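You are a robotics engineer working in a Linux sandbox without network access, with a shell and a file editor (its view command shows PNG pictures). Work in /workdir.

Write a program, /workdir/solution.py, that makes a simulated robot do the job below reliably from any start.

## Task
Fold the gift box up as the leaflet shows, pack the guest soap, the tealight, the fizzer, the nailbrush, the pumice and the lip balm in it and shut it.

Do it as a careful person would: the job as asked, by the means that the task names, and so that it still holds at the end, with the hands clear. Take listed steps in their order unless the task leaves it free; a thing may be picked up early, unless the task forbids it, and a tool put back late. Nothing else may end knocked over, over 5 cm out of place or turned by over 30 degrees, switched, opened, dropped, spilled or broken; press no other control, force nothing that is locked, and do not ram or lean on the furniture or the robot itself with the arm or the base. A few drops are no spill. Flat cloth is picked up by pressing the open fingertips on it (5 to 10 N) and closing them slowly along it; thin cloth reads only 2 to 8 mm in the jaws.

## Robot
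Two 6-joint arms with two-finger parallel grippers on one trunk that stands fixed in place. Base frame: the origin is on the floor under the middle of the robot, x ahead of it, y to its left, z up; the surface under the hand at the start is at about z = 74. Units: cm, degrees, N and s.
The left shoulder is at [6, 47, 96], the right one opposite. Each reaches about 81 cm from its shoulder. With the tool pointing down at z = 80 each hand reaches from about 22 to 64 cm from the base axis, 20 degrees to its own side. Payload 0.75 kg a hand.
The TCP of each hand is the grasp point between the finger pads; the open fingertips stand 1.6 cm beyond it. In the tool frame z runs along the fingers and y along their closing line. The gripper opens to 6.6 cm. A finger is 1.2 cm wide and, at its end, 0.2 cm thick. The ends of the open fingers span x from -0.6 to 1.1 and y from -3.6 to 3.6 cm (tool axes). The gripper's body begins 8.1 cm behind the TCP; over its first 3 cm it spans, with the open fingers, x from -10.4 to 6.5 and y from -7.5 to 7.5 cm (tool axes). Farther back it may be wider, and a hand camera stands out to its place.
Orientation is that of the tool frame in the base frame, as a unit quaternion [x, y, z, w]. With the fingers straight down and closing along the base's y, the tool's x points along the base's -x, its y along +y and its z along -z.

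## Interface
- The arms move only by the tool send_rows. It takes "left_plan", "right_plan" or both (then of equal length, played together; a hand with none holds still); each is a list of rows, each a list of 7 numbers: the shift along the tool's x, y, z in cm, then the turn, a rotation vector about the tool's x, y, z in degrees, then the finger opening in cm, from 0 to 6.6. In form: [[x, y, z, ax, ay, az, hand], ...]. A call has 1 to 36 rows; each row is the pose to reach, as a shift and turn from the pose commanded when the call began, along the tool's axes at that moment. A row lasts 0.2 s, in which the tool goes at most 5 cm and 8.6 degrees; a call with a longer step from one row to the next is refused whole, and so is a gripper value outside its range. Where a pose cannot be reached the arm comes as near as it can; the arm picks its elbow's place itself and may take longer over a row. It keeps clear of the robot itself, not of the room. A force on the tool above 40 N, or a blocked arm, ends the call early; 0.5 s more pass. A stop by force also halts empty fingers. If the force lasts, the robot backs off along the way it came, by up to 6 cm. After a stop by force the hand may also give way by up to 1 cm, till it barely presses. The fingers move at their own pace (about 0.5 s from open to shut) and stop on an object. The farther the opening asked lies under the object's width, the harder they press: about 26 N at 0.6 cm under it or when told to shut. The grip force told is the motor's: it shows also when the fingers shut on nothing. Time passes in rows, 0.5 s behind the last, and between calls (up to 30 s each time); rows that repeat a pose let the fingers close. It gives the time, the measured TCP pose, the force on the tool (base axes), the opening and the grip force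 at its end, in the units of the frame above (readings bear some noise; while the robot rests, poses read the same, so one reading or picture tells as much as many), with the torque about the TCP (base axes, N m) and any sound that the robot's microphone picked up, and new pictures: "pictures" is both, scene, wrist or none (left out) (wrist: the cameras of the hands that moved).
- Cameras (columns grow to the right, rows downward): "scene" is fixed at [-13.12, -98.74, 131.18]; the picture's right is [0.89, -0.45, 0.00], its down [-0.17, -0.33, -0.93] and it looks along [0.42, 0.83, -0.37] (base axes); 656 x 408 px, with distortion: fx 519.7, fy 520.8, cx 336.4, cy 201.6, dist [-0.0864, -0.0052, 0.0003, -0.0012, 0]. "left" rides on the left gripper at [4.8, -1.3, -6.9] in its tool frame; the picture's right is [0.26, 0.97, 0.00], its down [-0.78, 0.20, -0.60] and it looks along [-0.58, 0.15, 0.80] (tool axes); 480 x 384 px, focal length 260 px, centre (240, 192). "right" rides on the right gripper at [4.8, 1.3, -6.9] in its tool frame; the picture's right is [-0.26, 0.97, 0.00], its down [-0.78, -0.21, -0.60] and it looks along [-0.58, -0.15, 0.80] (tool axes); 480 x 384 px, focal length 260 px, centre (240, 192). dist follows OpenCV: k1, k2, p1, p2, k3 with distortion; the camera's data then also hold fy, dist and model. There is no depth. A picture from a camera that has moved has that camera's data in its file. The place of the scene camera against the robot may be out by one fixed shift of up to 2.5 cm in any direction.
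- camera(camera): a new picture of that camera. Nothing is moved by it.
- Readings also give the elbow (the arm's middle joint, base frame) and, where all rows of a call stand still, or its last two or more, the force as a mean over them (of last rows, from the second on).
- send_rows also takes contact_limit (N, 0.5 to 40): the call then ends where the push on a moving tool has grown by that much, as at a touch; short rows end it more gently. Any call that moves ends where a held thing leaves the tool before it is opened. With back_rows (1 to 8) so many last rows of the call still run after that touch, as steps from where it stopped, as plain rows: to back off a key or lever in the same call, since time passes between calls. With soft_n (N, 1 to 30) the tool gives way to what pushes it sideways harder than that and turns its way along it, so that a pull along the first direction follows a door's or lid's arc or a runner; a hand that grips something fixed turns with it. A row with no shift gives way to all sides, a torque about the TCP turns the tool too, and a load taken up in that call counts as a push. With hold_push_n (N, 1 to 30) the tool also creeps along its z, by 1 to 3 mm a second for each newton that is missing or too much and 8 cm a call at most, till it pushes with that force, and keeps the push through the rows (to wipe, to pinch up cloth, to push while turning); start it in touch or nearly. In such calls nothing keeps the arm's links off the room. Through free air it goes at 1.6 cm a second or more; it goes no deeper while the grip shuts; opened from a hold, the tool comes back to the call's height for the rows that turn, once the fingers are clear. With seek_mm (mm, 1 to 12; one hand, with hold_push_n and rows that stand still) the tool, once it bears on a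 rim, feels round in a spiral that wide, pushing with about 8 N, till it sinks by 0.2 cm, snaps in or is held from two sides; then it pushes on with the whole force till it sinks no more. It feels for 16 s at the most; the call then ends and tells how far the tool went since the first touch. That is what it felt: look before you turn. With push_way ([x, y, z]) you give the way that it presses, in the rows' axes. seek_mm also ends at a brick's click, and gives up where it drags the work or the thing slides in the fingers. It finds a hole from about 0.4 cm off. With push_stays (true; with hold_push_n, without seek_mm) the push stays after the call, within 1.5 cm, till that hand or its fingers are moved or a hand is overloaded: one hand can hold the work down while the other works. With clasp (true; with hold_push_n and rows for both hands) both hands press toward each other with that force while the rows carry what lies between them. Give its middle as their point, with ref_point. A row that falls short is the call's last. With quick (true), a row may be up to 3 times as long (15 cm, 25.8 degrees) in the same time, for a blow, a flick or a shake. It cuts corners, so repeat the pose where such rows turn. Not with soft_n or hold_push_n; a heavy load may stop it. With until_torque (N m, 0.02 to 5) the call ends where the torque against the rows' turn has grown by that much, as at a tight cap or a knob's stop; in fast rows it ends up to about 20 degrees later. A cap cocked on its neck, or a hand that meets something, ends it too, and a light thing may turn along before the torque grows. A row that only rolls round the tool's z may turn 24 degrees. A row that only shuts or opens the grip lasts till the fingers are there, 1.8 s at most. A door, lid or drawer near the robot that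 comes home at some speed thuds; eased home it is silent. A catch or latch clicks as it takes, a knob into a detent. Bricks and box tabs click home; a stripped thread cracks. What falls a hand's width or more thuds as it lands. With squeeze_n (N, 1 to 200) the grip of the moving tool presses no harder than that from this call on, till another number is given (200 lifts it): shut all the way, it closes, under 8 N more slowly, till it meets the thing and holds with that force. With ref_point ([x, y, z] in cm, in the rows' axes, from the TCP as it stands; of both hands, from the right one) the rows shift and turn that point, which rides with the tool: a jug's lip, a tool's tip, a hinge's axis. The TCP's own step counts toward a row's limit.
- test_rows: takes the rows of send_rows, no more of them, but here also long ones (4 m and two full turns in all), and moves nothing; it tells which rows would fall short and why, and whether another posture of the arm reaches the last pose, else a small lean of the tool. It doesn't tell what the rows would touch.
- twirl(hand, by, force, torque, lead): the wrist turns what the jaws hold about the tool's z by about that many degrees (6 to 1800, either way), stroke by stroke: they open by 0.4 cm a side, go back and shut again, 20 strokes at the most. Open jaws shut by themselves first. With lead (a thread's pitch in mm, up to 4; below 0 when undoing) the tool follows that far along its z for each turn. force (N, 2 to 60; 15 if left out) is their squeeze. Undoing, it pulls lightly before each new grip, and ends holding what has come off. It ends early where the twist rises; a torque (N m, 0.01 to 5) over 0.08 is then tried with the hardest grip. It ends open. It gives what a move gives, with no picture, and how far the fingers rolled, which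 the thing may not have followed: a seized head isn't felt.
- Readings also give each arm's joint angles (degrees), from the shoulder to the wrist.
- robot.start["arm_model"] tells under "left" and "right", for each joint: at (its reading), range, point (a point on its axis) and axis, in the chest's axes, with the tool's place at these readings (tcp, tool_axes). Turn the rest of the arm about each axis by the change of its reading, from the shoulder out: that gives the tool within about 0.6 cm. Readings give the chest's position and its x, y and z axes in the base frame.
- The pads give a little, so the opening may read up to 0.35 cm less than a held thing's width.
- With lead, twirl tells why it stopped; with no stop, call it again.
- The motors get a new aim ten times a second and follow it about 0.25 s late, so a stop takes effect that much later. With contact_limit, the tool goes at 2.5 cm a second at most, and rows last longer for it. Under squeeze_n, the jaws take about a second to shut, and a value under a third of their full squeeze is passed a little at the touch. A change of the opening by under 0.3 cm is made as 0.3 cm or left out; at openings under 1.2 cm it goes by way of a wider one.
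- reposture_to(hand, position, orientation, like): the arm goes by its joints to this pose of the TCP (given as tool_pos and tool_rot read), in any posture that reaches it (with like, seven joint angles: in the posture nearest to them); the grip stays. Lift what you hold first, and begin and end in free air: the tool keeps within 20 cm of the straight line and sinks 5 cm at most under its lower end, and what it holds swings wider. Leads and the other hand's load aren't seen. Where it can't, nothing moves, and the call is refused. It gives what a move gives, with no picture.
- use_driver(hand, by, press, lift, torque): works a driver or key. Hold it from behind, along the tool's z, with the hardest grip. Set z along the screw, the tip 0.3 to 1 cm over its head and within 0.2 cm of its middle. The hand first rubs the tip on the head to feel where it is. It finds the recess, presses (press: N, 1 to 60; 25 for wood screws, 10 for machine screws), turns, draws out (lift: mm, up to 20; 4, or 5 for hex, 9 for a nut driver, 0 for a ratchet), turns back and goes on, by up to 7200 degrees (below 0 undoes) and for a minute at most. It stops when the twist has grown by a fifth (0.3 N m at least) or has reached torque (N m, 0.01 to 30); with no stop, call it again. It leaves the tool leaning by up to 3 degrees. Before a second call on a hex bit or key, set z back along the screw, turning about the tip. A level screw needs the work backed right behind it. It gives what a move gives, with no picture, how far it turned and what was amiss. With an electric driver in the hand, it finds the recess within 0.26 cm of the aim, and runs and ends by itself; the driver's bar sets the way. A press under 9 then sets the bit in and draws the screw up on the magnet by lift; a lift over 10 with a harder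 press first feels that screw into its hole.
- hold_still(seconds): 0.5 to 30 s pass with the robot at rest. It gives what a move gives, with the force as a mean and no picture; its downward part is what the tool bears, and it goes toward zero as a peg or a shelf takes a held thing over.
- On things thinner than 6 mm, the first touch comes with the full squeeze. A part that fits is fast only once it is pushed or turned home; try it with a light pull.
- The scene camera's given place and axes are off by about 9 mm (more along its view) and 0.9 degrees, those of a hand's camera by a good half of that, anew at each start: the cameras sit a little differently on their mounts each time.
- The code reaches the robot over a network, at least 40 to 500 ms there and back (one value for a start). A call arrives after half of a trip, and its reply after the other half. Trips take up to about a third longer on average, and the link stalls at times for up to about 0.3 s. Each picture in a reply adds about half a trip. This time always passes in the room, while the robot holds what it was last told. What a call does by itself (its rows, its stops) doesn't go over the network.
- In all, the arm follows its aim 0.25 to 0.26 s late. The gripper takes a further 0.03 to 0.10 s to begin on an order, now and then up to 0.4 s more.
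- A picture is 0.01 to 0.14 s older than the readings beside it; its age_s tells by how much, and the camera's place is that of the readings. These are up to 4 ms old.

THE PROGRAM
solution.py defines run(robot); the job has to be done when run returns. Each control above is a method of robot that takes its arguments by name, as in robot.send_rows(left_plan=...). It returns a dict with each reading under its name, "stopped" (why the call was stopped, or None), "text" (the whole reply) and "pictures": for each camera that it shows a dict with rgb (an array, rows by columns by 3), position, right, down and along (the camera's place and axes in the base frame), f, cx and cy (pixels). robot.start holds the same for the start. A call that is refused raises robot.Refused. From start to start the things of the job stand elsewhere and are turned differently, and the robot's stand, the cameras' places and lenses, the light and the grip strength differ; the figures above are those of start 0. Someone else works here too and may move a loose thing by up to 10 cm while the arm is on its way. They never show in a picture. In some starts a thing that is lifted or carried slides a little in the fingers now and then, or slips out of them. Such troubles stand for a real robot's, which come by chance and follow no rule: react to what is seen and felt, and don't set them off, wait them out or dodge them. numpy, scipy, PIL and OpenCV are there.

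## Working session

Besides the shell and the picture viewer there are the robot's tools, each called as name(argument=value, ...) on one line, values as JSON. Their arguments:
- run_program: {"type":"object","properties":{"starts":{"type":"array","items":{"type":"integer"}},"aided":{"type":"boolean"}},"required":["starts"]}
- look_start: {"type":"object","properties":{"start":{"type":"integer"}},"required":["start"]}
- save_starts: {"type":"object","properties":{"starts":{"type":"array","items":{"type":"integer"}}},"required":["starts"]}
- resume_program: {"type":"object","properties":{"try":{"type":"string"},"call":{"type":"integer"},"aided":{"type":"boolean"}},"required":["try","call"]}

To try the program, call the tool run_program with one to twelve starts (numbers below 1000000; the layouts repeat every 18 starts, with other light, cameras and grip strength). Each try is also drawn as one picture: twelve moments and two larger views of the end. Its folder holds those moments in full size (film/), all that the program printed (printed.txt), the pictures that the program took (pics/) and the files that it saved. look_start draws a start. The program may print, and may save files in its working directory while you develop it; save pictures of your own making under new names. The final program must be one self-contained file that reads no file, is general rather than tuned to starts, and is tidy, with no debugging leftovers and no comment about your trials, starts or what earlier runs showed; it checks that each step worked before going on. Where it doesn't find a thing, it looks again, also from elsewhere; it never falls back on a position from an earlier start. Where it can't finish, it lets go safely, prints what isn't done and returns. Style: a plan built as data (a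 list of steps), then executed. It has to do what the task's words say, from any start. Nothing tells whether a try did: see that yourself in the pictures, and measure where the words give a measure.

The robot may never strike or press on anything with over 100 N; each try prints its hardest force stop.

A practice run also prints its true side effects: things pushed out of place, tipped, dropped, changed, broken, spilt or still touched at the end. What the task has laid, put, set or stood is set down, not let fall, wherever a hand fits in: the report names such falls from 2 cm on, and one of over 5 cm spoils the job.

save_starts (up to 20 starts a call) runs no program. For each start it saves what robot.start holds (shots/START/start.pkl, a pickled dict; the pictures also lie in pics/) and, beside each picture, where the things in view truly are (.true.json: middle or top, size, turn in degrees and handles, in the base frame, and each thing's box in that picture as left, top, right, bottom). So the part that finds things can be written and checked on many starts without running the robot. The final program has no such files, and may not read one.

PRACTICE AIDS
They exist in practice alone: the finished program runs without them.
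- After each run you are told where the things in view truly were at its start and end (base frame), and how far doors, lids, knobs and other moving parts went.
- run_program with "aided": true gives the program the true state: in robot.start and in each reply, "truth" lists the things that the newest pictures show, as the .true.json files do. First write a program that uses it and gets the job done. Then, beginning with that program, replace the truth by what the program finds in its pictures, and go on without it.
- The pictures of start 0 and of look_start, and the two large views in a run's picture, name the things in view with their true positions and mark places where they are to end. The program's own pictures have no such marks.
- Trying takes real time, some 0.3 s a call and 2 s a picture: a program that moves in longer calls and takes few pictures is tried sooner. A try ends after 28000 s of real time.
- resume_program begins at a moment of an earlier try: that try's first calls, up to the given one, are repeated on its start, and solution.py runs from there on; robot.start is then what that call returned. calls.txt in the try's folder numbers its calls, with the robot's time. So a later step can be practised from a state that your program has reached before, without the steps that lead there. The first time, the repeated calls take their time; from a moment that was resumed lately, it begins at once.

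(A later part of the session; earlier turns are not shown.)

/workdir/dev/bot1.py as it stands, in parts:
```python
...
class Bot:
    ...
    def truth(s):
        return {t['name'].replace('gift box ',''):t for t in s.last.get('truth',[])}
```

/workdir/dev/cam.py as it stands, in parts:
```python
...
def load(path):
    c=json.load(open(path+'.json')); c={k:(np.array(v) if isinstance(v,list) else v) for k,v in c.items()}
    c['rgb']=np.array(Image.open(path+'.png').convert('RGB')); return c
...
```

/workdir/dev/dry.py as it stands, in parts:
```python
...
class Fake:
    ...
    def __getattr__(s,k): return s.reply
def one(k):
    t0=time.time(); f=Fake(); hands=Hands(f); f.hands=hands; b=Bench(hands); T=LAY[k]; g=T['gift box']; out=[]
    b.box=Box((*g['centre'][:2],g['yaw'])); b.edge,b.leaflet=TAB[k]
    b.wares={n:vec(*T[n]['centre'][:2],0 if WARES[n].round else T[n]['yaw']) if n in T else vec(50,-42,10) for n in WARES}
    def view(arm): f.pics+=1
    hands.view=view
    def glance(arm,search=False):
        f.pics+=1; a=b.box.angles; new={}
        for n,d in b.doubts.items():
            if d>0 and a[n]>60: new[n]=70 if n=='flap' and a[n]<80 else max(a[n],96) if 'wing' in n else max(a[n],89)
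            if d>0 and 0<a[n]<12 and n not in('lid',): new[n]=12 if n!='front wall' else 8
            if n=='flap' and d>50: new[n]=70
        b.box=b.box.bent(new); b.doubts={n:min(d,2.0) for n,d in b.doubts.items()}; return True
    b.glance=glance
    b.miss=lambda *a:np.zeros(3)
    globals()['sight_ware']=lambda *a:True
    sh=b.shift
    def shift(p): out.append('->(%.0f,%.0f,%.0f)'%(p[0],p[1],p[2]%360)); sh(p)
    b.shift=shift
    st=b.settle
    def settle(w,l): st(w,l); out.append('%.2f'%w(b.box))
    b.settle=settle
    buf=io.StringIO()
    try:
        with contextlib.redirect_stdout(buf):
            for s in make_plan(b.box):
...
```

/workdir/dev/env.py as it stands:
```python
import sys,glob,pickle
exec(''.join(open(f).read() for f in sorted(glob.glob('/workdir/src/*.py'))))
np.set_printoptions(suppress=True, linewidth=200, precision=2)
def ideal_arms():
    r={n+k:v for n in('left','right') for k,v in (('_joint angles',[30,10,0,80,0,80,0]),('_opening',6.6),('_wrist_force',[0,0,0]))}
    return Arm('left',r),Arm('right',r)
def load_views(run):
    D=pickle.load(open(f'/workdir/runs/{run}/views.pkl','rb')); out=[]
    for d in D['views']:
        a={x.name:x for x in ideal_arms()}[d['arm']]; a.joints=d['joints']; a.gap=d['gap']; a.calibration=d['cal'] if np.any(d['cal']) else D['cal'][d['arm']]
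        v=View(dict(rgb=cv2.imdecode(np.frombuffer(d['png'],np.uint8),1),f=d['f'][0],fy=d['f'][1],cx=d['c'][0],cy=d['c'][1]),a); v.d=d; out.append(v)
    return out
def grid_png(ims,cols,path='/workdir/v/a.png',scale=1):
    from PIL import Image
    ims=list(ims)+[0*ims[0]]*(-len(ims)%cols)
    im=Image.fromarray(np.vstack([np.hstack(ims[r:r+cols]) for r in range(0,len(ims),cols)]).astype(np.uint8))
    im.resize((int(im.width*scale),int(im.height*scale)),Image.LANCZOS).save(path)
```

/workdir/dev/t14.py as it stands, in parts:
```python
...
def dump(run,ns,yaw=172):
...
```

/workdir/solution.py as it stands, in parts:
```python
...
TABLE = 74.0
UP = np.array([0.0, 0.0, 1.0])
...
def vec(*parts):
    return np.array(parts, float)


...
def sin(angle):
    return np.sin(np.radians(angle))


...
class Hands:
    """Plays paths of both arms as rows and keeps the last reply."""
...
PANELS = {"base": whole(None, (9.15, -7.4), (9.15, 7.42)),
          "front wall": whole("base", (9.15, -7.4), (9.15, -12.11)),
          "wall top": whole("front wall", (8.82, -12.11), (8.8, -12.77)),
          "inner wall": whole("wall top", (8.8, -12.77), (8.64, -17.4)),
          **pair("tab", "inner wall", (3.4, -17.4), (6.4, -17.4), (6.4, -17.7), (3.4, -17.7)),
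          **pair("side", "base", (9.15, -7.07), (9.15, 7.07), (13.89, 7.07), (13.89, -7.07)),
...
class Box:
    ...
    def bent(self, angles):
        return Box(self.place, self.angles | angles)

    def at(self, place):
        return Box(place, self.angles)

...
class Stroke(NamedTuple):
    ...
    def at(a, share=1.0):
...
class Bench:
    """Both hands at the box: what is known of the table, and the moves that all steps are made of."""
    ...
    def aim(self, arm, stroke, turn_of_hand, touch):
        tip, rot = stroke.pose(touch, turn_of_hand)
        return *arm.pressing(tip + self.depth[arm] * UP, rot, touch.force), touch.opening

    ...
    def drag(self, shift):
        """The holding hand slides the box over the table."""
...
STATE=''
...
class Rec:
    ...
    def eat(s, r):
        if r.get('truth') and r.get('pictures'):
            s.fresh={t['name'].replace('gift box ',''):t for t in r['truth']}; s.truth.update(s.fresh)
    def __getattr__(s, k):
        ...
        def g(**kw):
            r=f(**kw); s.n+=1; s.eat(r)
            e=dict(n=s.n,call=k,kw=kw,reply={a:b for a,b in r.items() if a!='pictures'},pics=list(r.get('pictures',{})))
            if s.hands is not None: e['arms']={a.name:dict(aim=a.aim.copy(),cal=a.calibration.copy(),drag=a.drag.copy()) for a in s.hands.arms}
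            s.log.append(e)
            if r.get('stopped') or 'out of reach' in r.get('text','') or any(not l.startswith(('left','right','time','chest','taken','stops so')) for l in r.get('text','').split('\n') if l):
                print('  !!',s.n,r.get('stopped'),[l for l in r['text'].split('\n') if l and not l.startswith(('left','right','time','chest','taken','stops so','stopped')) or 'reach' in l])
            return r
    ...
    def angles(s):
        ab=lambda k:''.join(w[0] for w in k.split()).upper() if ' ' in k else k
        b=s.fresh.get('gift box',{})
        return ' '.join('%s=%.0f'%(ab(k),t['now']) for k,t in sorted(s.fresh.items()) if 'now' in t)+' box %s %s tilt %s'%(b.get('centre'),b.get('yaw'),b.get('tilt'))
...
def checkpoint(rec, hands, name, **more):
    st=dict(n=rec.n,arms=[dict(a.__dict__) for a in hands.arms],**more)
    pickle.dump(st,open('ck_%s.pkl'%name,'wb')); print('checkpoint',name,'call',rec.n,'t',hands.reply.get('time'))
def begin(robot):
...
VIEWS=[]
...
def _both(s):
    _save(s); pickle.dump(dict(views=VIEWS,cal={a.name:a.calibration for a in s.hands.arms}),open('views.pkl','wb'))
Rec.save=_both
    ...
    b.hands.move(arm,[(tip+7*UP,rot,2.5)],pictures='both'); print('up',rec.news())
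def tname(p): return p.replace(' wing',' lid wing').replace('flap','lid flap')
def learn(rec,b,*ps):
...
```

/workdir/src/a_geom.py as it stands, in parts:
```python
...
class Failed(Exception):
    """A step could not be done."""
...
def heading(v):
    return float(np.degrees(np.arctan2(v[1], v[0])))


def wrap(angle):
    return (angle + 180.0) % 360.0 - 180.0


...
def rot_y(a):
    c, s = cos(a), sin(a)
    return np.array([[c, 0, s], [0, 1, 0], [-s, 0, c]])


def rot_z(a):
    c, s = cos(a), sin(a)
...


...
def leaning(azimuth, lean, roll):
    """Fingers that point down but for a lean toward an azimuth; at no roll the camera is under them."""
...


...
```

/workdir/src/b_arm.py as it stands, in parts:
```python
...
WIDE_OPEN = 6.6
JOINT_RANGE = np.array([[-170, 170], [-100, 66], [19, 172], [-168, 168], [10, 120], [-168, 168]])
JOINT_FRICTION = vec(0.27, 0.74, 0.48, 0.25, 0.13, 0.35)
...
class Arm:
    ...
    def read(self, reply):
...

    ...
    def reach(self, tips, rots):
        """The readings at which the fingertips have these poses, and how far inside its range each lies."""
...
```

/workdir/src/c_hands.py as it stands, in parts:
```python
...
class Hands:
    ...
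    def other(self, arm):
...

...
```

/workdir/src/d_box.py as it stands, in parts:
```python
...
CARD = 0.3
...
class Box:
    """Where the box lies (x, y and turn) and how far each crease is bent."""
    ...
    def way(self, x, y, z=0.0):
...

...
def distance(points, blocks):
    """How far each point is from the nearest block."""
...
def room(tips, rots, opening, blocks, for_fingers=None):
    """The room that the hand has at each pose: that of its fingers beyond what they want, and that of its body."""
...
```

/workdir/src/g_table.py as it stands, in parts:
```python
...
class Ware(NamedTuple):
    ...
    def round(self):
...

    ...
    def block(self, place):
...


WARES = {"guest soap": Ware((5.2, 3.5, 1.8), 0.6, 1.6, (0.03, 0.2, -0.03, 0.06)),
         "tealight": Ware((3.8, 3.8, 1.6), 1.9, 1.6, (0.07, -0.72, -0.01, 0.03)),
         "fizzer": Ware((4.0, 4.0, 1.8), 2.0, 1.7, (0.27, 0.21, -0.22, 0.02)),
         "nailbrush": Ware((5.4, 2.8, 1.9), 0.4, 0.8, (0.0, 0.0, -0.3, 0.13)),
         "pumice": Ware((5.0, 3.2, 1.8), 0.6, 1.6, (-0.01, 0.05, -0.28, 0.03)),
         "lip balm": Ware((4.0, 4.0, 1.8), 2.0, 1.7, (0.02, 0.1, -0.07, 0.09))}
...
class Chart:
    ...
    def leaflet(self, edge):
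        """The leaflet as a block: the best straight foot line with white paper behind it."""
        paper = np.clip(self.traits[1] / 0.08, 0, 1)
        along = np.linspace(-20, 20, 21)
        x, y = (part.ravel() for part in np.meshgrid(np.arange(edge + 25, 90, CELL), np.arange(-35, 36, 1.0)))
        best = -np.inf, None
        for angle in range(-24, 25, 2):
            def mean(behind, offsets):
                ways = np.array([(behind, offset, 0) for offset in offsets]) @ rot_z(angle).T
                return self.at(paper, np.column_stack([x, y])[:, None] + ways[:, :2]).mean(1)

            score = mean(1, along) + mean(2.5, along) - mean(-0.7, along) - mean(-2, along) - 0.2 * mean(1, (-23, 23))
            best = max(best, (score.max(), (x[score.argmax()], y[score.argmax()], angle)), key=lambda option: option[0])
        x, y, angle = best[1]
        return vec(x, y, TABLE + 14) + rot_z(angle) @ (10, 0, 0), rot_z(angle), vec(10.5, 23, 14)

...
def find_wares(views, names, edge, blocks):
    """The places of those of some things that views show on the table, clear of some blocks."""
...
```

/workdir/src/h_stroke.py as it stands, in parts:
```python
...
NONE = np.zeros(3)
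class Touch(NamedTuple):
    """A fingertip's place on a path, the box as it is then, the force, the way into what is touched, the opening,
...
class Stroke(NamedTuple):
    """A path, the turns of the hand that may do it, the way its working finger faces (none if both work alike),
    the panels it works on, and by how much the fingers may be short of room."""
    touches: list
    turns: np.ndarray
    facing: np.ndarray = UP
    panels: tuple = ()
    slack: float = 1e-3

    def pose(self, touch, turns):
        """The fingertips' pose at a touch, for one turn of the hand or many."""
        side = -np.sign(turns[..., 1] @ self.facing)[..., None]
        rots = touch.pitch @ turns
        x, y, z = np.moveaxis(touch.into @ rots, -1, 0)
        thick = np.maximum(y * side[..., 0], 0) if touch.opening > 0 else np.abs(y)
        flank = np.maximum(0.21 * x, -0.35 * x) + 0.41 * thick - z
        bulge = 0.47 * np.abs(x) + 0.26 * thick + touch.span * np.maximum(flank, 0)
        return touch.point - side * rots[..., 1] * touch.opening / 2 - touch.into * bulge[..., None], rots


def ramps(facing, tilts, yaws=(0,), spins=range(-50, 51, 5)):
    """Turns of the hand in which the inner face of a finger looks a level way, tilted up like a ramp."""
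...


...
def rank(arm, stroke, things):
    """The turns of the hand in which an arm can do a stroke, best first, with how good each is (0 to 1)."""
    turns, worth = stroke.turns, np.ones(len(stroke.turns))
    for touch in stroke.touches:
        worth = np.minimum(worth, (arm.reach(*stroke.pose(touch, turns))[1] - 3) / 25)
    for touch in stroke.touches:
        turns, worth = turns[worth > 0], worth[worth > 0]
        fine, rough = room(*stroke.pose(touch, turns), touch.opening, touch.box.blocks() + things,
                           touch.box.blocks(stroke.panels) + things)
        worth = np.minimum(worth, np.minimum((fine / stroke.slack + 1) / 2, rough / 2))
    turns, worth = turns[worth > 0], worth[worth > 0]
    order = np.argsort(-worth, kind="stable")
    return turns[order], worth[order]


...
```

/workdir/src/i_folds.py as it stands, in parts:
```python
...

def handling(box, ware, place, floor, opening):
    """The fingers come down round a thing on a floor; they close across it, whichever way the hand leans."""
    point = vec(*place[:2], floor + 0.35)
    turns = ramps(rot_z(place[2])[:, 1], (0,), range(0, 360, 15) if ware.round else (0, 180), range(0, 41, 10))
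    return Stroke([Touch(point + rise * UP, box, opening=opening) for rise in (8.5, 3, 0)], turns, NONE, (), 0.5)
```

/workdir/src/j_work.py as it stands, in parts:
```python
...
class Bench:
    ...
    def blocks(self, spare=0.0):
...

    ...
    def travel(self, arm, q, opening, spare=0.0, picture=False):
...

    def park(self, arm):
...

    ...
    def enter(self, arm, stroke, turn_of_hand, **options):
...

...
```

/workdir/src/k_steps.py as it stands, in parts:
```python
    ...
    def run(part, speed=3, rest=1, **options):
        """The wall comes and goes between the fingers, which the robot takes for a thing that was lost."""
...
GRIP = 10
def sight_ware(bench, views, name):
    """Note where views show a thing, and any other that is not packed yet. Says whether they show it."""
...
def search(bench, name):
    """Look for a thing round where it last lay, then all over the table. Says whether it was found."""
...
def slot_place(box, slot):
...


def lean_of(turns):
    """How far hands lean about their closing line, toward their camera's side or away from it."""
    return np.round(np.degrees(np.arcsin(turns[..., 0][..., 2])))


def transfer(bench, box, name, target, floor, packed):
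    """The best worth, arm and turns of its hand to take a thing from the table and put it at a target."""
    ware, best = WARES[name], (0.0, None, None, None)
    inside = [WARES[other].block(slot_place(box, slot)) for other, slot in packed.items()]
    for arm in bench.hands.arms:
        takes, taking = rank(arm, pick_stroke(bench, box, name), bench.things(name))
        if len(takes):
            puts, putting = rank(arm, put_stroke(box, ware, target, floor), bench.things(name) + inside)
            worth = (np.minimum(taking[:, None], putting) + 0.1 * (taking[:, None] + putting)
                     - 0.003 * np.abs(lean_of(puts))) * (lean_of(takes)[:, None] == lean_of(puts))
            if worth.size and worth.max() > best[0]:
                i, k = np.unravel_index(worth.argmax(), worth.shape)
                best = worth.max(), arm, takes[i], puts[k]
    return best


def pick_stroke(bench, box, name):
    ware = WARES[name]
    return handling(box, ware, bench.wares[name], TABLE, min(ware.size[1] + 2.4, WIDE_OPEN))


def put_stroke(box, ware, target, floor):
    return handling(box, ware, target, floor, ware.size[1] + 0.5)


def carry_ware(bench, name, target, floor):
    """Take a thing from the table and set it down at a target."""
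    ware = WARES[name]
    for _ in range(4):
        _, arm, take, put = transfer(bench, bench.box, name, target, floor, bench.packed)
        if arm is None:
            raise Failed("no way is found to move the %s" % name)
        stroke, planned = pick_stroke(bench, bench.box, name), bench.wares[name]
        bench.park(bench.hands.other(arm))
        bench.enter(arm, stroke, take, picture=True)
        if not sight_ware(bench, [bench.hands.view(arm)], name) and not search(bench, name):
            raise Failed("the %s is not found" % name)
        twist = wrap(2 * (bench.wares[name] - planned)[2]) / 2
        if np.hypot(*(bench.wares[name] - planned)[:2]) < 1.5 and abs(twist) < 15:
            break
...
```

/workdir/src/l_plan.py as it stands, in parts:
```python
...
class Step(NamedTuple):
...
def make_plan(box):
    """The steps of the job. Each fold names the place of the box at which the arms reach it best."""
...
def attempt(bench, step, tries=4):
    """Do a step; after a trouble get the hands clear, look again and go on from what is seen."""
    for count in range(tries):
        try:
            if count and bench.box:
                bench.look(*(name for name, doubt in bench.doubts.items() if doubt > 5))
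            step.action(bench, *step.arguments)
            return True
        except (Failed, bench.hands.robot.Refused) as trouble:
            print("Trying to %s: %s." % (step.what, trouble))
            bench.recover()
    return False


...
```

```bash
cd /workdir; python - <<'E'
def sub(f,a,b):
    s=open(f).read(); assert a in s,(f,a); open(f,'w').write(s.replace(a,b,1))
s=open('src/k_steps.py').read(); a=s.index('def lean_of(')
s=s[:a]+'''def lean_of(turns):
    """How far hands lean about their closing line, toward their camera's side or away from it."""
    return np.round(np.degrees(np.arcsin(turns[..., 2, 0])))


class Haul(NamedTuple):
    """A thing's way from the table to a target on a floor; lengthwise, the fingers take it by its ends."""
    name: str
    target: np.ndarray
    floor: float
    lengthwise: bool = False

    @property
    def width(self):
        return WARES[self.name].size[0 if self.lengthwise else 1]

    def stroke(self, box, place, floor, play):
        yaws = range(0, 360, 15) if WARES[self.name].round else (0, 180)
        turns = ramps(rot_z(place[2])[:, 0 if self.lengthwise else 1], (0,), yaws, range(0, 46, 9))
        return handling(box, vec(*place[:2], floor), turns, min(self.width + play, WIDE_OPEN))

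    def taking(self, box, place):
        return self.stroke(box, place, TABLE, 2.4)

    def putting(self, box):
        return self.stroke(box, self.target, self.floor, 0.5)


def share_haul(bench, box, haul):
    """The best worth, arm and turns of its hand for a haul; the hand leans alike at both ends."""
    best = 0.0, None, None, None
    things = bench.things(haul.name)
    inside = [WARES[other].block(slot_place(box, slot)) for other, slot in bench.packed.items()]
    for arm in bench.hands.arms:
        takes, taking = rank(arm, haul.taking(box, bench.wares[haul.name]), things)
        if len(takes):
            puts, putting = rank(arm, haul.putting(box), things + inside)
            worth = (0.8 * np.minimum(taking[:, None], putting) + 0.1 * (taking[:, None] + putting)
                     - 0.002 * np.abs(lean_of(puts))) * (lean_of(takes)[:, None] == lean_of(puts))
            if worth.size and worth.max() > best[0]:
                i, k = np.unravel_index(worth.argmax(), worth.shape)
                best = worth.max(), arm, takes[i], puts[k]
    return best


def carry_ware(bench, haul):
    """Take a thing from the table and set it down at a target. Gives the arm, which is left above it."""
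    name = haul.name
    for _ in range(4):
        _, arm, take, put = share_haul(bench, bench.box, haul)
        if arm is None:
            raise Failed("no way is found to move the %s" % name)
        planned = bench.wares[name]
        bench.park(bench.hands.other(arm))
        bench.enter(arm, haul.taking(bench.box, planned), take, picture=True)
        if not sight_ware(bench, [bench.hands.view(arm)], name) and not search(bench, name):
            raise Failed("the %s is not found" % name)
        twist = wrap(2 * (bench.wares[name] - planned)[2]) / 2
        if np.hypot(*(bench.wares[name] - planned)[:2]) < 1.5 and abs(twist) < 15:
            break
    else:
        raise Failed("the %s does not lie still" % name)
    stroke, take = haul.taking(bench.box, bench.wares[name]), rot_z(twist) @ take
    above, near, down = stroke.touches
    bench.enter(arm, stroke, take)
    bench.run(arm, stroke, take, [near, down], 7, 2)
    bench.run(arm, stroke, take, [down._replace(opening=0.01)], rest=7, squeeze_n=GRIP)
    if abs(arm.gap - haul.width) > 0.6:
        raise Failed("the %s is not in the fingers" % name)
    bench.run(arm, stroke, take, [above._replace(opening=0.01)], 10, 0)
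    stroke = haul.putting(bench.box)
    above, near, down = stroke.touches
    bench.travel(arm, arm.reach(*stroke.pose(above, put))[0], 0.01, 1.5)
    bench.run(arm, stroke, put, [touch._replace(opening=0.01) for touch in (near, down._replace(force=-1.5 * UP))], 6, 2)
    if abs(arm.gap - haul.width) > 0.6:
        raise Failed("the %s has slipped out" % name)
    bench.run(arm, stroke, put, [down], rest=3)
    bench.run(arm, stroke, put, [near, above], 8, 0, squeeze_n=200)
    bench.run(arm, stroke, put, [above._replace(opening=WIDE_OPEN)], rest=3, pictures="wrist")
    return arm


def fetch(bench, name):
    """Move a thing that the hand reaches only at a slant to a free spot nearer to its arm."""
    place = bench.wares[name]
    spots = np.array(list(product(np.arange(bench.edge + 7, 54, 2), np.sign(place[1]) * np.arange(20, 50, 2), (TABLE,))))
    spots = spots[distance(spots, bench.box.blocks() + bench.things(name)) > 7]
    spots = spots[np.argsort(np.hypot(spots[:, 0] - 44, np.abs(spots[:, 1]) - 38))[:12:4]]
    hauls = [Haul(name, vec(*spot[:2], angle), TABLE, lengthwise)
             for spot, angle, lengthwise in product(spots, (0, 45, -45, 90), (False, True))]
    if not hauls:
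        raise Failed("there is no free spot for the %s" % name)
    haul = max(hauls, key=lambda h: share_haul(bench, bench.box, h)[0] * (0.6 if h.lengthwise else 1))
    carry_ware(bench, haul)
    bench.wares[name] = haul.target * (1, 1, not WARES[name].round)


def pack(bench, name, slot):
    """Lay a thing in its place in the box."""
    def haul(box):
        return Haul(name, slot_place(box, slot), TABLE + CARD)

    if name not in bench.wares and not search(bench, name):
        raise Failed("the %s is not found" % name)
    stroke = haul(bench.box).taking(bench.box, bench.wares[name])
    upright = stroke._replace(turns=stroke.turns[np.abs(lean_of(stroke.turns)) < 20])
    if max(rank(arm, upright, bench.things(name))[1].max(initial=0) for arm in bench.hands.arms) < 0.2:
        fetch(bench, name)
    lid_side = bench.wares[name][1] * bench.box.way(0, 1)[1] > 0
    bench.settle(lambda box: share_haul(bench, box, haul(box))[0], (37, -7 if lid_side else 7, 180))
    arm = carry_ware(bench, haul(bench.box))
    del bench.wares[name]
    bench.packed[name] = slot
    bench.glance(arm)
'''
open('src/k_steps.py','w').write(s)
s=open('src/i_folds.py').read(); a=s.index('def handling(')
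open('src/i_folds.py','w').write(s[:a]+'''def handling(box, point, turns, opening):
    """The fingers come down on both sides of a point of a floor."""
    return Stroke([Touch(point + rise * UP, box, opening=opening) for rise in (8.5, 3, 0.35)], turns, NONE, (), 0.5)
''')
sub('dev/dry.py',"    sh=b.shift\n","""    cw=CW
    def carry(bench,h):
        f.item=h.width
        if h.floor==TABLE: out.append('fetch%s %.2f'%('L'*h.lengthwise,share_haul(bench,bench.box,h)[0]))
        return cw(bench,h)
    globals()['carry_ware']=carry
    sh=b.shift
""")
sub('dev/dry.py',"def one(k):","CW=carry_ware\ndef one(k):")
E
timeout 580 python dev/dry.py 0 4 9 13 14 16 3 7 | sed 's/no way is found to move the//g'
```

```text
0 (42,11,179) e26 0.57|t 0.81|f 0.76|n ->(37,-8,180) 0.72|p fetch 0.12 0.76|lb fetch 0.09 0.76|shut 0.87  T856 P53 cpu28
4 (49,-5,186) e36 fetchL 0.44 ->(43,8,180) 0.38|t fetch 0.13 0.63|f 0.69|n ->(43,-2,180) 0.48|p 0.58|lb 0.43|shut 0.89  T934 P57 cpu43
9 (44,-4,3) e23 fetch 0.00 FAIL  guest soap.|t ->(38,0,0) 0.45 FAIL the left hand finds no free way.|f 0.58|n 0.38|p ->(37,-8,0) 0.57|lb 0.76|shut 0.71  T801 P49 cpu16
13 (48,3,160) e30 0.55|t 0.81|f 0.58|n ->(37,-8,180) 0.36|p fetch 0.10 0.76|lb 0.47|shut 0.87  T833 P52 cpu13
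14 (46,9,164) e31 0.54|t 0.61|f 0.76|n ->(38,-5,180) 0.83|p fetch 0.00 FAIL  pumice.|lb 0.58|shut 0.96  T808 P50 cpu14
16 (42,-7,215) e26 0.59|t 0.79|f 0.76|n ->(37,-8,180) 0.87|p fetchL 0.37 0.76|lb 0.76|shut 0.87  T842 P52 cpu28
3 (43,5,164) e27 ->(37,8,180) 0.57|t 0.81|f 0.76|n 0.32|p 0.42|lb ->(37,-8,180) 0.69|shut 0.87  T875 P54 cpu20
7 (43,-10,191) e23 ->(37,2,180) 0.37|t 0.61|f 0.67|n 0.49|p 0.58|lb 0.37|shut 0.85  T857 P53 cpu19
```

```bash
cd /workdir; cat > /tmp/q3.py <<'E'
exec(open('/workdir/dev/env.py').read())
LAY=pickle.load(open('/workdir/dev/layouts.pkl','rb')); TAB=pickle.load(open('/workdir/dev/tables.pkl','rb'))
arms=ideal_arms(); box=Box((0,200,0))
for k,n in ((0,'pumice'),(4,'guest soap'),(4,'tealight'),(9,'guest soap'),(13,'pumice'),(14,'pumice'),(16,'pumice')):
    t=LAY[k][n]; p=vec(*t['centre'][:2],t['yaw']); arm=arms[int(p[1]<0)]; print(k,n,p,'dir',round(heading(p-arm.shoulder)),'dist %.1f'%np.hypot(*(p-arm.shoulder)[:2]))
    for lw in (0,1):
        h=Haul(n,p,TABLE,bool(lw)); s=h.taking(box,p); L=lean_of(s.turns); o=[]
        m=np.min([arm.reach(*s.pose(t_,s.turns))[1] for t_ in s.touches],0)
        fine,rough=room(*s.pose(s.touches[-1],s.turns),s.touches[-1].opening,[TAB[k][1]])
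        for l in (0,9,18,27,36,45):
            i=np.flatnonzero(np.abs(L)==l); i=i[m[i].argmax()]; o.append('%d:%.0f/%.1f/%.1f'%(l,m[i],fine[i],rough[i]))
        print('   ',lw,*o)
E
python /tmp/q3.py
```

```text
0 pumice [  64.9  -18.9 -116. ] dir 26 dist 65.3
    0 0:-43/0.5/4.5 9:-25/0.5/5.8 18:-5/0.5/5.4 27:3/0.5/3.6 36:6/0.5/1.6 45:7/0.5/-0.5
    1 0:-43/0.5/3.5 9:-29/0.5/2.7 18:-17/0.5/1.9 27:-4/0.5/1.2 36:-1/0.5/1.1 45:-0/0.5/1.3
4 guest soap [62.9 22.5 46. ] dir -23 dist 62.0
    0 0:-21/0.5/7.0 9:-14/0.5/7.0 18:-5/0.5/5.4 27:-3/0.5/3.6 36:-3/0.5/3.0 45:-4/0.5/1.5
    1 0:-19/0.5/7.0 9:2/0.5/7.0 18:10/0.5/5.4 27:14/0.5/3.6 36:14/0.5/3.0 45:9/0.5/1.5
4 tealight [ 66.6  14.6 -96. ] dir -28 dist 68.7
    0 0:-67/0.5/7.0 9:-43/0.5/7.0 18:-21/0.5/5.4 27:-1/0.5/3.6 36:4/0.5/3.0 45:5/0.5/-0.5
    1 0:-67/0.5/7.0 9:-43/0.5/7.0 18:-21/0.5/5.4 27:-1/0.5/3.6 36:4/0.5/3.0 45:5/0.5/-0.5
9 guest soap [66.4 21.2 10. ] dir -23 dist 65.7
    0 0:-45/-3.3/-4.2 9:-26/-3.4/-2.5 18:-5/-2.5/-0.8 27:3/-2.1/-0.4 36:7/-1.9/-0.5 45:8/-1.5/-0.5
    1 0:-46/-0.0/-4.8 9:-34/0.5/-3.3 18:-24/0.5/-1.7 27:-16/0.5/-0.1 36:-7/0.5/1.5 45:-6/0.5/-0.5
13 pumice [ 68.4 -20.2  47. ] dir 23 dist 67.9
    0 0:-61/0.5/4.0 9:-39/0.5/5.3 18:-20/0.5/5.4 27:-1/0.5/3.6 36:4/0.5/1.6 45:6/0.5/-0.5
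    1 0:-63/0.5/3.6 9:-54/0.5/4.6 18:-47/0.5/5.4 27:-42/0.5/3.6 36:-39/0.5/1.6 45:-38/0.5/1.5
14 pumice [  74.4  -30.  -125. ] dir 14 dist 70.5
    0 0:-81/0.5/7.0 9:-62/0.5/7.0 18:-46/0.5/5.4 27:-33/0.5/3.6 36:-22/0.5/1.6 45:-11/0.5/-0.5
    1 0:-81/0.5/7.0 9:-65/0.5/7.0 18:-51/0.5/5.4 27:-40/0.5/3.6 36:-32/0.5/1.6 45:-26/0.5/-0.5
16 pumice [ 62.2 -36.7 -79. ] dir 10 dist 57.1
    0 0:7/0.5/-1.2 9:6/0.5/-1.0 18:5/0.5/-0.7 27:2/0.5/-0.4 36:-1/0.5/-0.1 45:-6/0.5/0.2
    1 0:5/0.5/-3.9 9:13/0.5/-3.0 18:19/0.5/-1.0 27:12/0.5/1.1 36:-3/0.5/3.0 45:-9/0.5/1.5
```

```bash
cd /workdir; python - <<'E'
import pickle
st=pickle.load(open('shots/0/start.pkl','rb'))
m=st['arm_model']['right']
for k,v in (m.items() if isinstance(m,dict) else enumerate(m)):
    print(k,str(v)[:700])
E
cat > /tmp/q3.py <<'E'
exec(open('/workdir/dev/env.py').read())
arms=ideal_arms(); a=arms[1]
for d in (62,65,68,70.5,73):
    o=[]
    for lean in (20,30,36,42,48,55,62):
        q,m=a.reach(vec(6+d,-47,74.4+0.47*sin(lean)),leaning(0,lean,180)); o.append('%d:%s'%(lean,q[[1,2,4]].round().astype(int).tolist()))
    print(d,*o)
for lean in (36,42,48,55,62): print(lean,[np.round(room(vec(60,-47,74.4+0.47*sin(lean)),leaning(0,lean,r),5.6,[]),1).tolist() for r in (0,180)])
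E
python /tmp/q3.py
```

```text
at [54.38, 28.13, 0.0, 68.31, -0.06, 84.96, 54.03]
range [[-175.0, 175.0], [-104.0, 70.0], [0.0, 0.0], [2.0, 178.0], [-175.0, 175.0], [-105.0, 126.0], [-175.0, 175.0]]
point [[6.0, -47.0, -4.81], [6.0, -47.0, 0.0], [6.0, -47.0, 0.0], [17.3, -31.23, 23.65], [28.87, -15.08, 21.41], [34.66, -7.0, 20.29], [34.52, -7.22, 9.81]]
axis [[0.0, 0.0, 1.0], [-0.8129, 0.5824, 0.0], [0.0, 0.0, 0.0], [-0.8129, 0.5824, 0.0], [0.5787, 0.8078, -0.1121], [-0.813, 0.5823, -0.0011], [-0.0134, -0.0205, -0.9997]]
slides [False, False, False, False, False, False, False]
tcp [34.4, -7.41, 0.32]
tool_axes [[-0.9999, -0.0053, 0.0127], [-0.0055, 0.9998, -0.0205], [-0.0126, -0.0205, -0.9997]]
62 20:[54, 64, 42] 30:[49, 77, 24] 36:[48, 83, 13] 42:[47, 88, 3] 48:[48, 92, 8] 55:[49, 95, 19] 62:[51, 98, 31]
65 20:[61, 50, 49] 30:[55, 66, 30] 36:[53, 73, 19] 42:[52, 78, 8] 48:[52, 83, 2] 55:[52, 87, 14] 62:[54, 89, 25]
68 20:[74, 24, 63] 30:[62, 51, 37] 36:[59, 60, 25] 42:[57, 67, 14] 48:[56, 72, 3] 55:[57, 77, 9] 62:[58, 80, 20]
70.5 20:[80, 11, 69] 30:[70, 34, 46] 36:[65, 47, 32] 42:[62, 56, 20] 48:[61, 63, 9] 55:[61, 68, 3] 62:[62, 71, 15]
73 20:[80, 11, 69] 30:[81, 11, 57] 36:[75, 26, 43] 42:[69, 41, 27] 48:[67, 50, 15] 55:[65, 57, 2] 62:[66, 61, 9]
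36 [[0.5, 3.0], [0.5, 1.6]]
42 [[0.5, 2.1], [0.5, 0.3]]
48 [[0.5, 1.1], [0.5, -1.1]]
55 [[0.5, -0.1], [0.5, -2.8]]
62 [[0.5, -1.3], [0.5, -4.4]]
```

```bash
cd /workdir; python - <<'E'
def sub(f,a,b):
    s=open(f).read(); assert a in s,(f,a); open(f,'w').write(s.replace(a,b,1))
sub('src/b_arm.py','[-100, 66]','[-100, 68]')
sub('src/g_table.py','''        return vec(x, y, TABLE + 14) + rot_z(angle) @ (10, 0, 0), rot_z(angle), vec(10.5, 23, 14)''',
'''        axes = rot_z(angle) @ rot_y(30)
        return vec(x, y, TABLE) + axes @ (9, 0, 16), axes, vec(9.3, 21.6, 17)''')
sub('src/g_table.py','The leaflet as a block: the best','The leaflet as a block that leans back: the best')
sub('src/h_stroke.py','''    the panels it works on, and by how much the fingers may be short of room."""''','''    the panels it works on, by how much the fingers may be short of room, and the range that each joint wants spare."""''')
sub('src/h_stroke.py','''    slack: float = 1e-3
''','''    slack: float = 1e-3
    spare: float = 28.0
''')
sub('src/h_stroke.py','(arm.reach(*stroke.pose(touch, turns))[1] - 3) / 25)','arm.reach(*stroke.pose(touch, turns))[1] / (0.9 * stroke.spare) - 0.11)')
sub('src/i_folds.py','turns, NONE, (), 0.5)','turns, NONE, (), 0.5, 14)')
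f='src/k_steps.py'
sub(f,'''on a floor; lengthwise, the fingers take it by its ends."""''','''on a floor; the fingers close across it, or askew by an angle."""''')
sub(f,'    lengthwise: bool = False','    skew: float = 0')
sub(f,'size[0 if self.lengthwise else 1]','size[1 if abs(self.skew) < 45 else 0]')
sub(f,'rot_z(place[2])[:, 0 if self.lengthwise else 1]','rot_z(place[2] + self.skew)[:, 1]')
sub(f,'''    def stroke(self, box, place, floor, play):''','''    def held_by(self, arm):
        return -0.6 < arm.gap - self.width < 0.6 + abs(self.skew) / 30

    def stroke(self, box, place, floor, play):''')
sub(f,'min(self.width + play, WIDE_OPEN)','min(self.width + play + abs(self.skew) / 25, WIDE_OPEN)')
sub(f,'if abs(arm.gap - haul.width) > 0.6:','if not haul.held_by(arm):')
sub(f,'if abs(arm.gap - haul.width) > 0.6:','if not haul.held_by(arm):')
sub(f,'''    hauls = [Haul(name, vec(*spot[:2], angle), TABLE, lengthwise)
             for spot, angle, lengthwise in product(spots, (0, 45, -45, 90), (False, True))]''','''    hauls = [Haul(name, vec(*spot[:2], angle), TABLE, skew) for spot in spots for angle, skew in (
        [(0, 0)] if WARES[name].round else product((0, 45, -45, 90), (0, 15, -15, 30, -30, 90, 78, 102)))]''')
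sub(f,'* (0.6 if h.lengthwise else 1))','/ (1 + abs(h.skew) / 60))')
sub(f,'''    stroke = haul(bench.box).taking(bench.box, bench.wares[name])
''','''    stroke = haul(bench.box).taking(Box((-100, 0, 0)), bench.wares[name])
''')
sub('dev/dry.py',"'L'*h.lengthwise","h.skew")
sub('dev/dry.py',"b.edge,b.leaflet=TAB[k]","b.edge,lf=TAB[k]; ax=lf[1]@rot_y(30); b.leaflet=((lf[0]-10*lf[1][:,0])*(1,1,0)+74*UP+ax@(9,0,16),ax,vec(9.3,21.6,17))")
E
timeout 580 python dev/dry.py 0 4 9 13 14 16 | sed 's/no way is found to move the//g'
```

```text
0 (42,11,179) e26 0.40|t 0.81|f 0.76|n 0.94|p fetch-15 0.75 0.76|lb 0.69|shut 0.88  T828 P52 cpu20
4 (49,-5,186) e36 fetch-30 0.90 0.33|t fetch0 0.48 0.79|f 0.76|n 0.60|p 0.67|lb 0.57|shut 0.79  T891 P54 cpu31
9 (44,-4,3) e23 fetch-30 0.77 0.72|t 0.78|f 0.83|n 0.82|p 0.37|lb 0.76|shut 0.96  T838 P51 cpu16
13 (48,3,160) e30 0.72|t 0.93|f 0.77|n ->(37,-8,180) 0.82|p fetch0 0.47 0.76|lb 0.76|shut 0.93  T838 P52 cpu15
14 (46,9,164) e31 0.72|t 0.93|f 0.77|n ->(38,-5,180) 0.96|p fetch-30 0.27 0.76|lb 0.85|shut 0.97  T851 P53 cpu16
16 (42,-7,215) e26 0.55|t 0.93|f 0.77|n ->(37,-8,180) 0.96|p 0.58|lb 0.85|shut 0.93  T791 P50 cpu25
```

```bash
cd /workdir; mv dev/harness.py dev/harness_old.py; cat > dev/harness.py <<'E'
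import pickle, base64, zlib, time, traceback, builtins
np.set_printoptions(suppress=True, linewidth=200, precision=2)
LOG=[]; VIEWS=[]; OFF=np.zeros(3); ASSIST=False; UNTIL=None; BRIEF=[]
def note(*a): LOG.append('%d %.0f '%(REC.n,REC.t)+' '.join(map(str,a)))
def print(*a): note('##',*a); BRIEF.append('%d '%REC.n+' '.join(map(str,a)).replace('Trying to ','')[:110])
def tname(p): return p.replace(' wing',' lid wing').replace('flap','lid flap')
ab=lambda k:''.join(w[0] for w in k.split()).upper() if ' ' in k else k
class Rec:
    def __init__(s, robot, n0=0):
        s.robot=robot; s.start=robot.start; s.Refused=robot.Refused; s.log=[]; s.n=n0; s.truth={}; s.fresh={}; s.hands=None; s.t=0; s._old={}
        s.eat(robot.start)
    def eat(s, r):
        s.t=r.get('time',s.t)
        if r.get('truth') and r.get('pictures'):
            s.fresh={t['name'].replace('gift box ',''):t for t in r['truth']}; s.truth.update(s.fresh)
    def __getattr__(s, k):
        f=getattr(s.robot,k)
        def g(**kw):
            try: r=f(**kw)
            except s.Refused as e: note('REFUSED',k,e); raise
            s.n+=1; s.eat(r)
            e=dict(n=s.n,call=k,kw=kw,reply={a:b for a,b in r.items() if a not in('pictures','truth')},pics=list(r.get('pictures',{})))
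            if s.hands is not None: e['arms']={a.name:dict(aim=a.aim.copy(),cal=a.calibration.copy(),drag=a.drag.copy()) for a in s.hands.arms}
            s.log.append(e)
            x=[l for l in r.get('text','').split('\n') if l and (not l.startswith(('left','right','time','chest','taken','stops so','stopped')) or 'reach' in l)]
            if r.get('stopped') or x: note('!!',(r.get('stopped') or '')[:90],x)
            return r
        return g
    def news(s):
        now={ab(k):'%.0f'%(t['now']+0.01) for k,t in sorted(s.fresh.items()) if 'now' in t}
        out=' '.join('%s=%s'%(k,v) for k,v in now.items() if abs(float(s._old.get(k,0))-float(v))>0.9); s._old.update(now); return out
def true_box(b):
    t=REC.fresh.get('gift box'); place=vec(*t['centre'][:2],t['yaw'])+OFF if t else None
    return place,{p:REC.fresh[tname(p)]['now'] for p in PANELS if 'now' in REC.fresh.get(tname(p),{})}
_view=Hands.view
def _logged(self,arm):
    v=_view(self,arm)
    VIEWS.append(dict(n=REC.n,arm=arm.name,joints=arm.joints.copy(),gap=arm.gap,cal=arm.calibration.copy(),png=cv2.imencode('.png',v.rgb)[1].tobytes(),f=v.focal,c=v.centre,truth=dict(REC.truth),fresh=list(REC.fresh),off=OFF.copy(),other=self.other(arm).joints.copy()))
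    return v
Hands.view=_logged
_track=track; SHARES=[]
def track(*a):
    r=_track(*a); SHARES.append(round(r[2],2)); return r
_glance=Bench.glance
def glance(b,arm,search=False):
    before=b.box; doubts=dict(b.doubts); SHARES.clear(); ok=_glance(b,arm,search)
    VIEWS[-1].update(prior=(before.place,before.angles,doubts),post=(b.box.place,b.box.angles,dict(b.doubts)),search=search)
    place,ang=true_box(b); s='glance %s%s #%d %s'%(arm.name[0],'*'*search,len(VIEWS)-1,SHARES)
    s+=' '+' '.join('%s=%.0f~%.0f'%(ab(p),b.box.angles[p],b.doubts[p]) for p in PANELS if doubts[p]>4 or abs(b.box.angles[p]-before.angles[p])>3)
    if place is not None:
        e=wrap(b.box.place-place); bad={p:a for p,a in ang.items() if abs(a-b.box.angles[p])>5}
        s+=' err %s | %s'%(e.round(1),REC.news())
        if bad: s+=' BAD '+' '.join('%s %.0f/%.0f'%(ab(p),b.box.angles[p],a) for p,a in bad.items())
        if ASSIST:
            if np.hypot(*e[:2])>0.7 or abs(e[2])>2.5: b.box=b.box.at(place); s+=' SETPLACE'
            bad|={p:a for p,a in ang.items() if b.doubts[p]>4.9}
            b.box=b.box.bent(bad); b.doubts|={p:2.0 for p in bad}; ok=True
    else: s+=' at %s'%b.box.place.round(1)
    note(s); return ok
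Bench.glance=glance
_shift=Bench.shift
def shift(b,place): note('shift',b.box.place.round(1),'->',place.round(1)); _shift(b,place)
Bench.shift=shift
_prep=Bench.prepare
def prepare(b,make,liked):
    arm,T=_prep(b,make,liked); note('prepared',arm.name,'q',arm.aim.round(),'hold',b.holder[0].aim.round()); return arm,T
Bench.prepare=prepare
_miss=Bench.miss
def miss(b,arm,stroke,touch):
    m=_miss(b,arm,stroke,touch); note('   miss',(m@rot_z(b.box.place[2])).round(2),'F',(arm.force@rot_z(b.box.place[2])).round()); return m
Bench.miss=miss
_sight=sight_ware
def sight_ware(b,views,name):
    r=_sight(b,views,name); t=REC.fresh.get(name); VIEWS[-1]['ware']=name
    note('sight #%d'%(len(VIEWS)-1),name,r,b.wares.get(name),t and (vec(*t['centre'][:2],t['yaw'])+OFF).round(1),sorted(round(c,1) for c,m,p in find_wares.options if m==name)); return r
_held=Haul.held_by
def held_by(h,arm): note('gap %.2f of %.1f'%(arm.gap,h.width)); return _held(h,arm)
Haul.held_by=held_by
def checkpoint(b,name,index):
    h=b.holder and (b.hands.arms.index(b.holder[0]),[(t.point,t.force) for t in b.holder[1].touches],tuple(b.holder[1][1:]),b.holder[2])
    st=dict(n=REC.n,arms=[dict(a.__dict__) for a in b.hands.arms],place=b.box.place,angles=b.box.angles,holder=h,depth=list(b.depth.values()),off=OFF.copy(),index=index,first=FIRST,
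        rest={k:v for k,v in b.__dict__.items() if k not in('hands','box','holder','depth')})
    pickle.dump(st,open('ck_%s.pkl'%name,'wb'))
def begin(robot):
    global REC,FIRST
    st=pickle.loads(zlib.decompress(base64.b64decode(STATE))) if STATE else None
    REC=Rec(robot,st['n'] if st else 0); hands=Hands(REC); REC.hands=hands; b=Bench(hands)
    if st:
        for a,d in zip(hands.arms,st['arms']): a.__dict__.update(d)
        b.__dict__.update(st['rest']); b.box=Box(st['place'],st['angles']); b.depth=dict(zip(hands.arms,st['depth'])); OFF[:]=st['off']; FIRST=st['first']
        if st['holder']:
            i,t,rest,held=st['holder']; b.holder=hands.arms[i],Stroke([Touch(p,b.box,f) for p,f in t],*rest),held
    return b,st
def save(b):
    pickle.dump(REC.log,open('log.pkl','wb')); open('log.txt','w').write('\n'.join(LOG)+'\n')
    pickle.dump(dict(views=VIEWS,cal={a.name:a.calibration for a in b.hands.arms}),open('views.pkl','wb'))
    builtins.print('\n'.join(BRIEF[-7:]))
def run(robot):
    global FIRST
    t0=time.time(); b,st=begin(robot); k=-1
    try:
        if not st:
            if not attempt(b,Step('find',chart_table)): return
            FIRST=b.box.place; VIEWS[0]['place']=FIRST; g=REC.truth.get('gift box')
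            if g: OFF[:]=wrap(FIRST-vec(*g['centre'][:2],g['yaw']))
            note('charted',FIRST,'off',OFF,'edge',b.edge,'leaflet',b.leaflet[0],{n[:3]:p.round(1).tolist() for n,p in b.wares.items()})
        plan=make_plan(Box(FIRST))
        for k in range(st['index'] if st else 0,UNTIL or len(plan)):
            checkpoint(b,str(k),k); note('== step',k,plan[k].what)
            if not attempt(b,plan[k],TRIES): break
        else: k+=1; checkpoint(b,str(k),k)
        attempt(b,Step('clear',finish),1)
    except Exception: print(traceback.format_exc()[-700:]); BRIEF.append(LOG[-1][-400:])
    finally:
        BRIEF.append('reached step %d, call %d, t %.0f, real %.0f'%(k,REC.n,REC.t,time.time()-t0)); save(b)
TRIES=4
E
cat > dev/build.py <<'E'
# usage: build.py "python settings or file" [run checkpoint]
import sys,glob,base64,zlib,pickle,os
src=''.join(open(f).read() for f in sorted(glob.glob('/workdir/src/*.py')))
state=''
if len(sys.argv)>2:
    raw=open(f'/workdir/runs/{sys.argv[2]}/ck_{sys.argv[3]}.pkl','rb').read(); state=base64.b64encode(zlib.compress(raw)).decode()
    print('resume call',pickle.loads(raw)['n'])
extra=open(sys.argv[1]).read() if os.path.exists(sys.argv[1]) else sys.argv[1]
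out=src+'\nSTATE=%r\n'%state+open('/workdir/dev/harness.py').read()+'\n'+extra+'\n'
compile(out,'solution.py','exec'); open('/workdir/solution.py','w').write(out)
E
python dev/build.py "ASSIST=True; TRIES=2"
```

```text
(no output)
```

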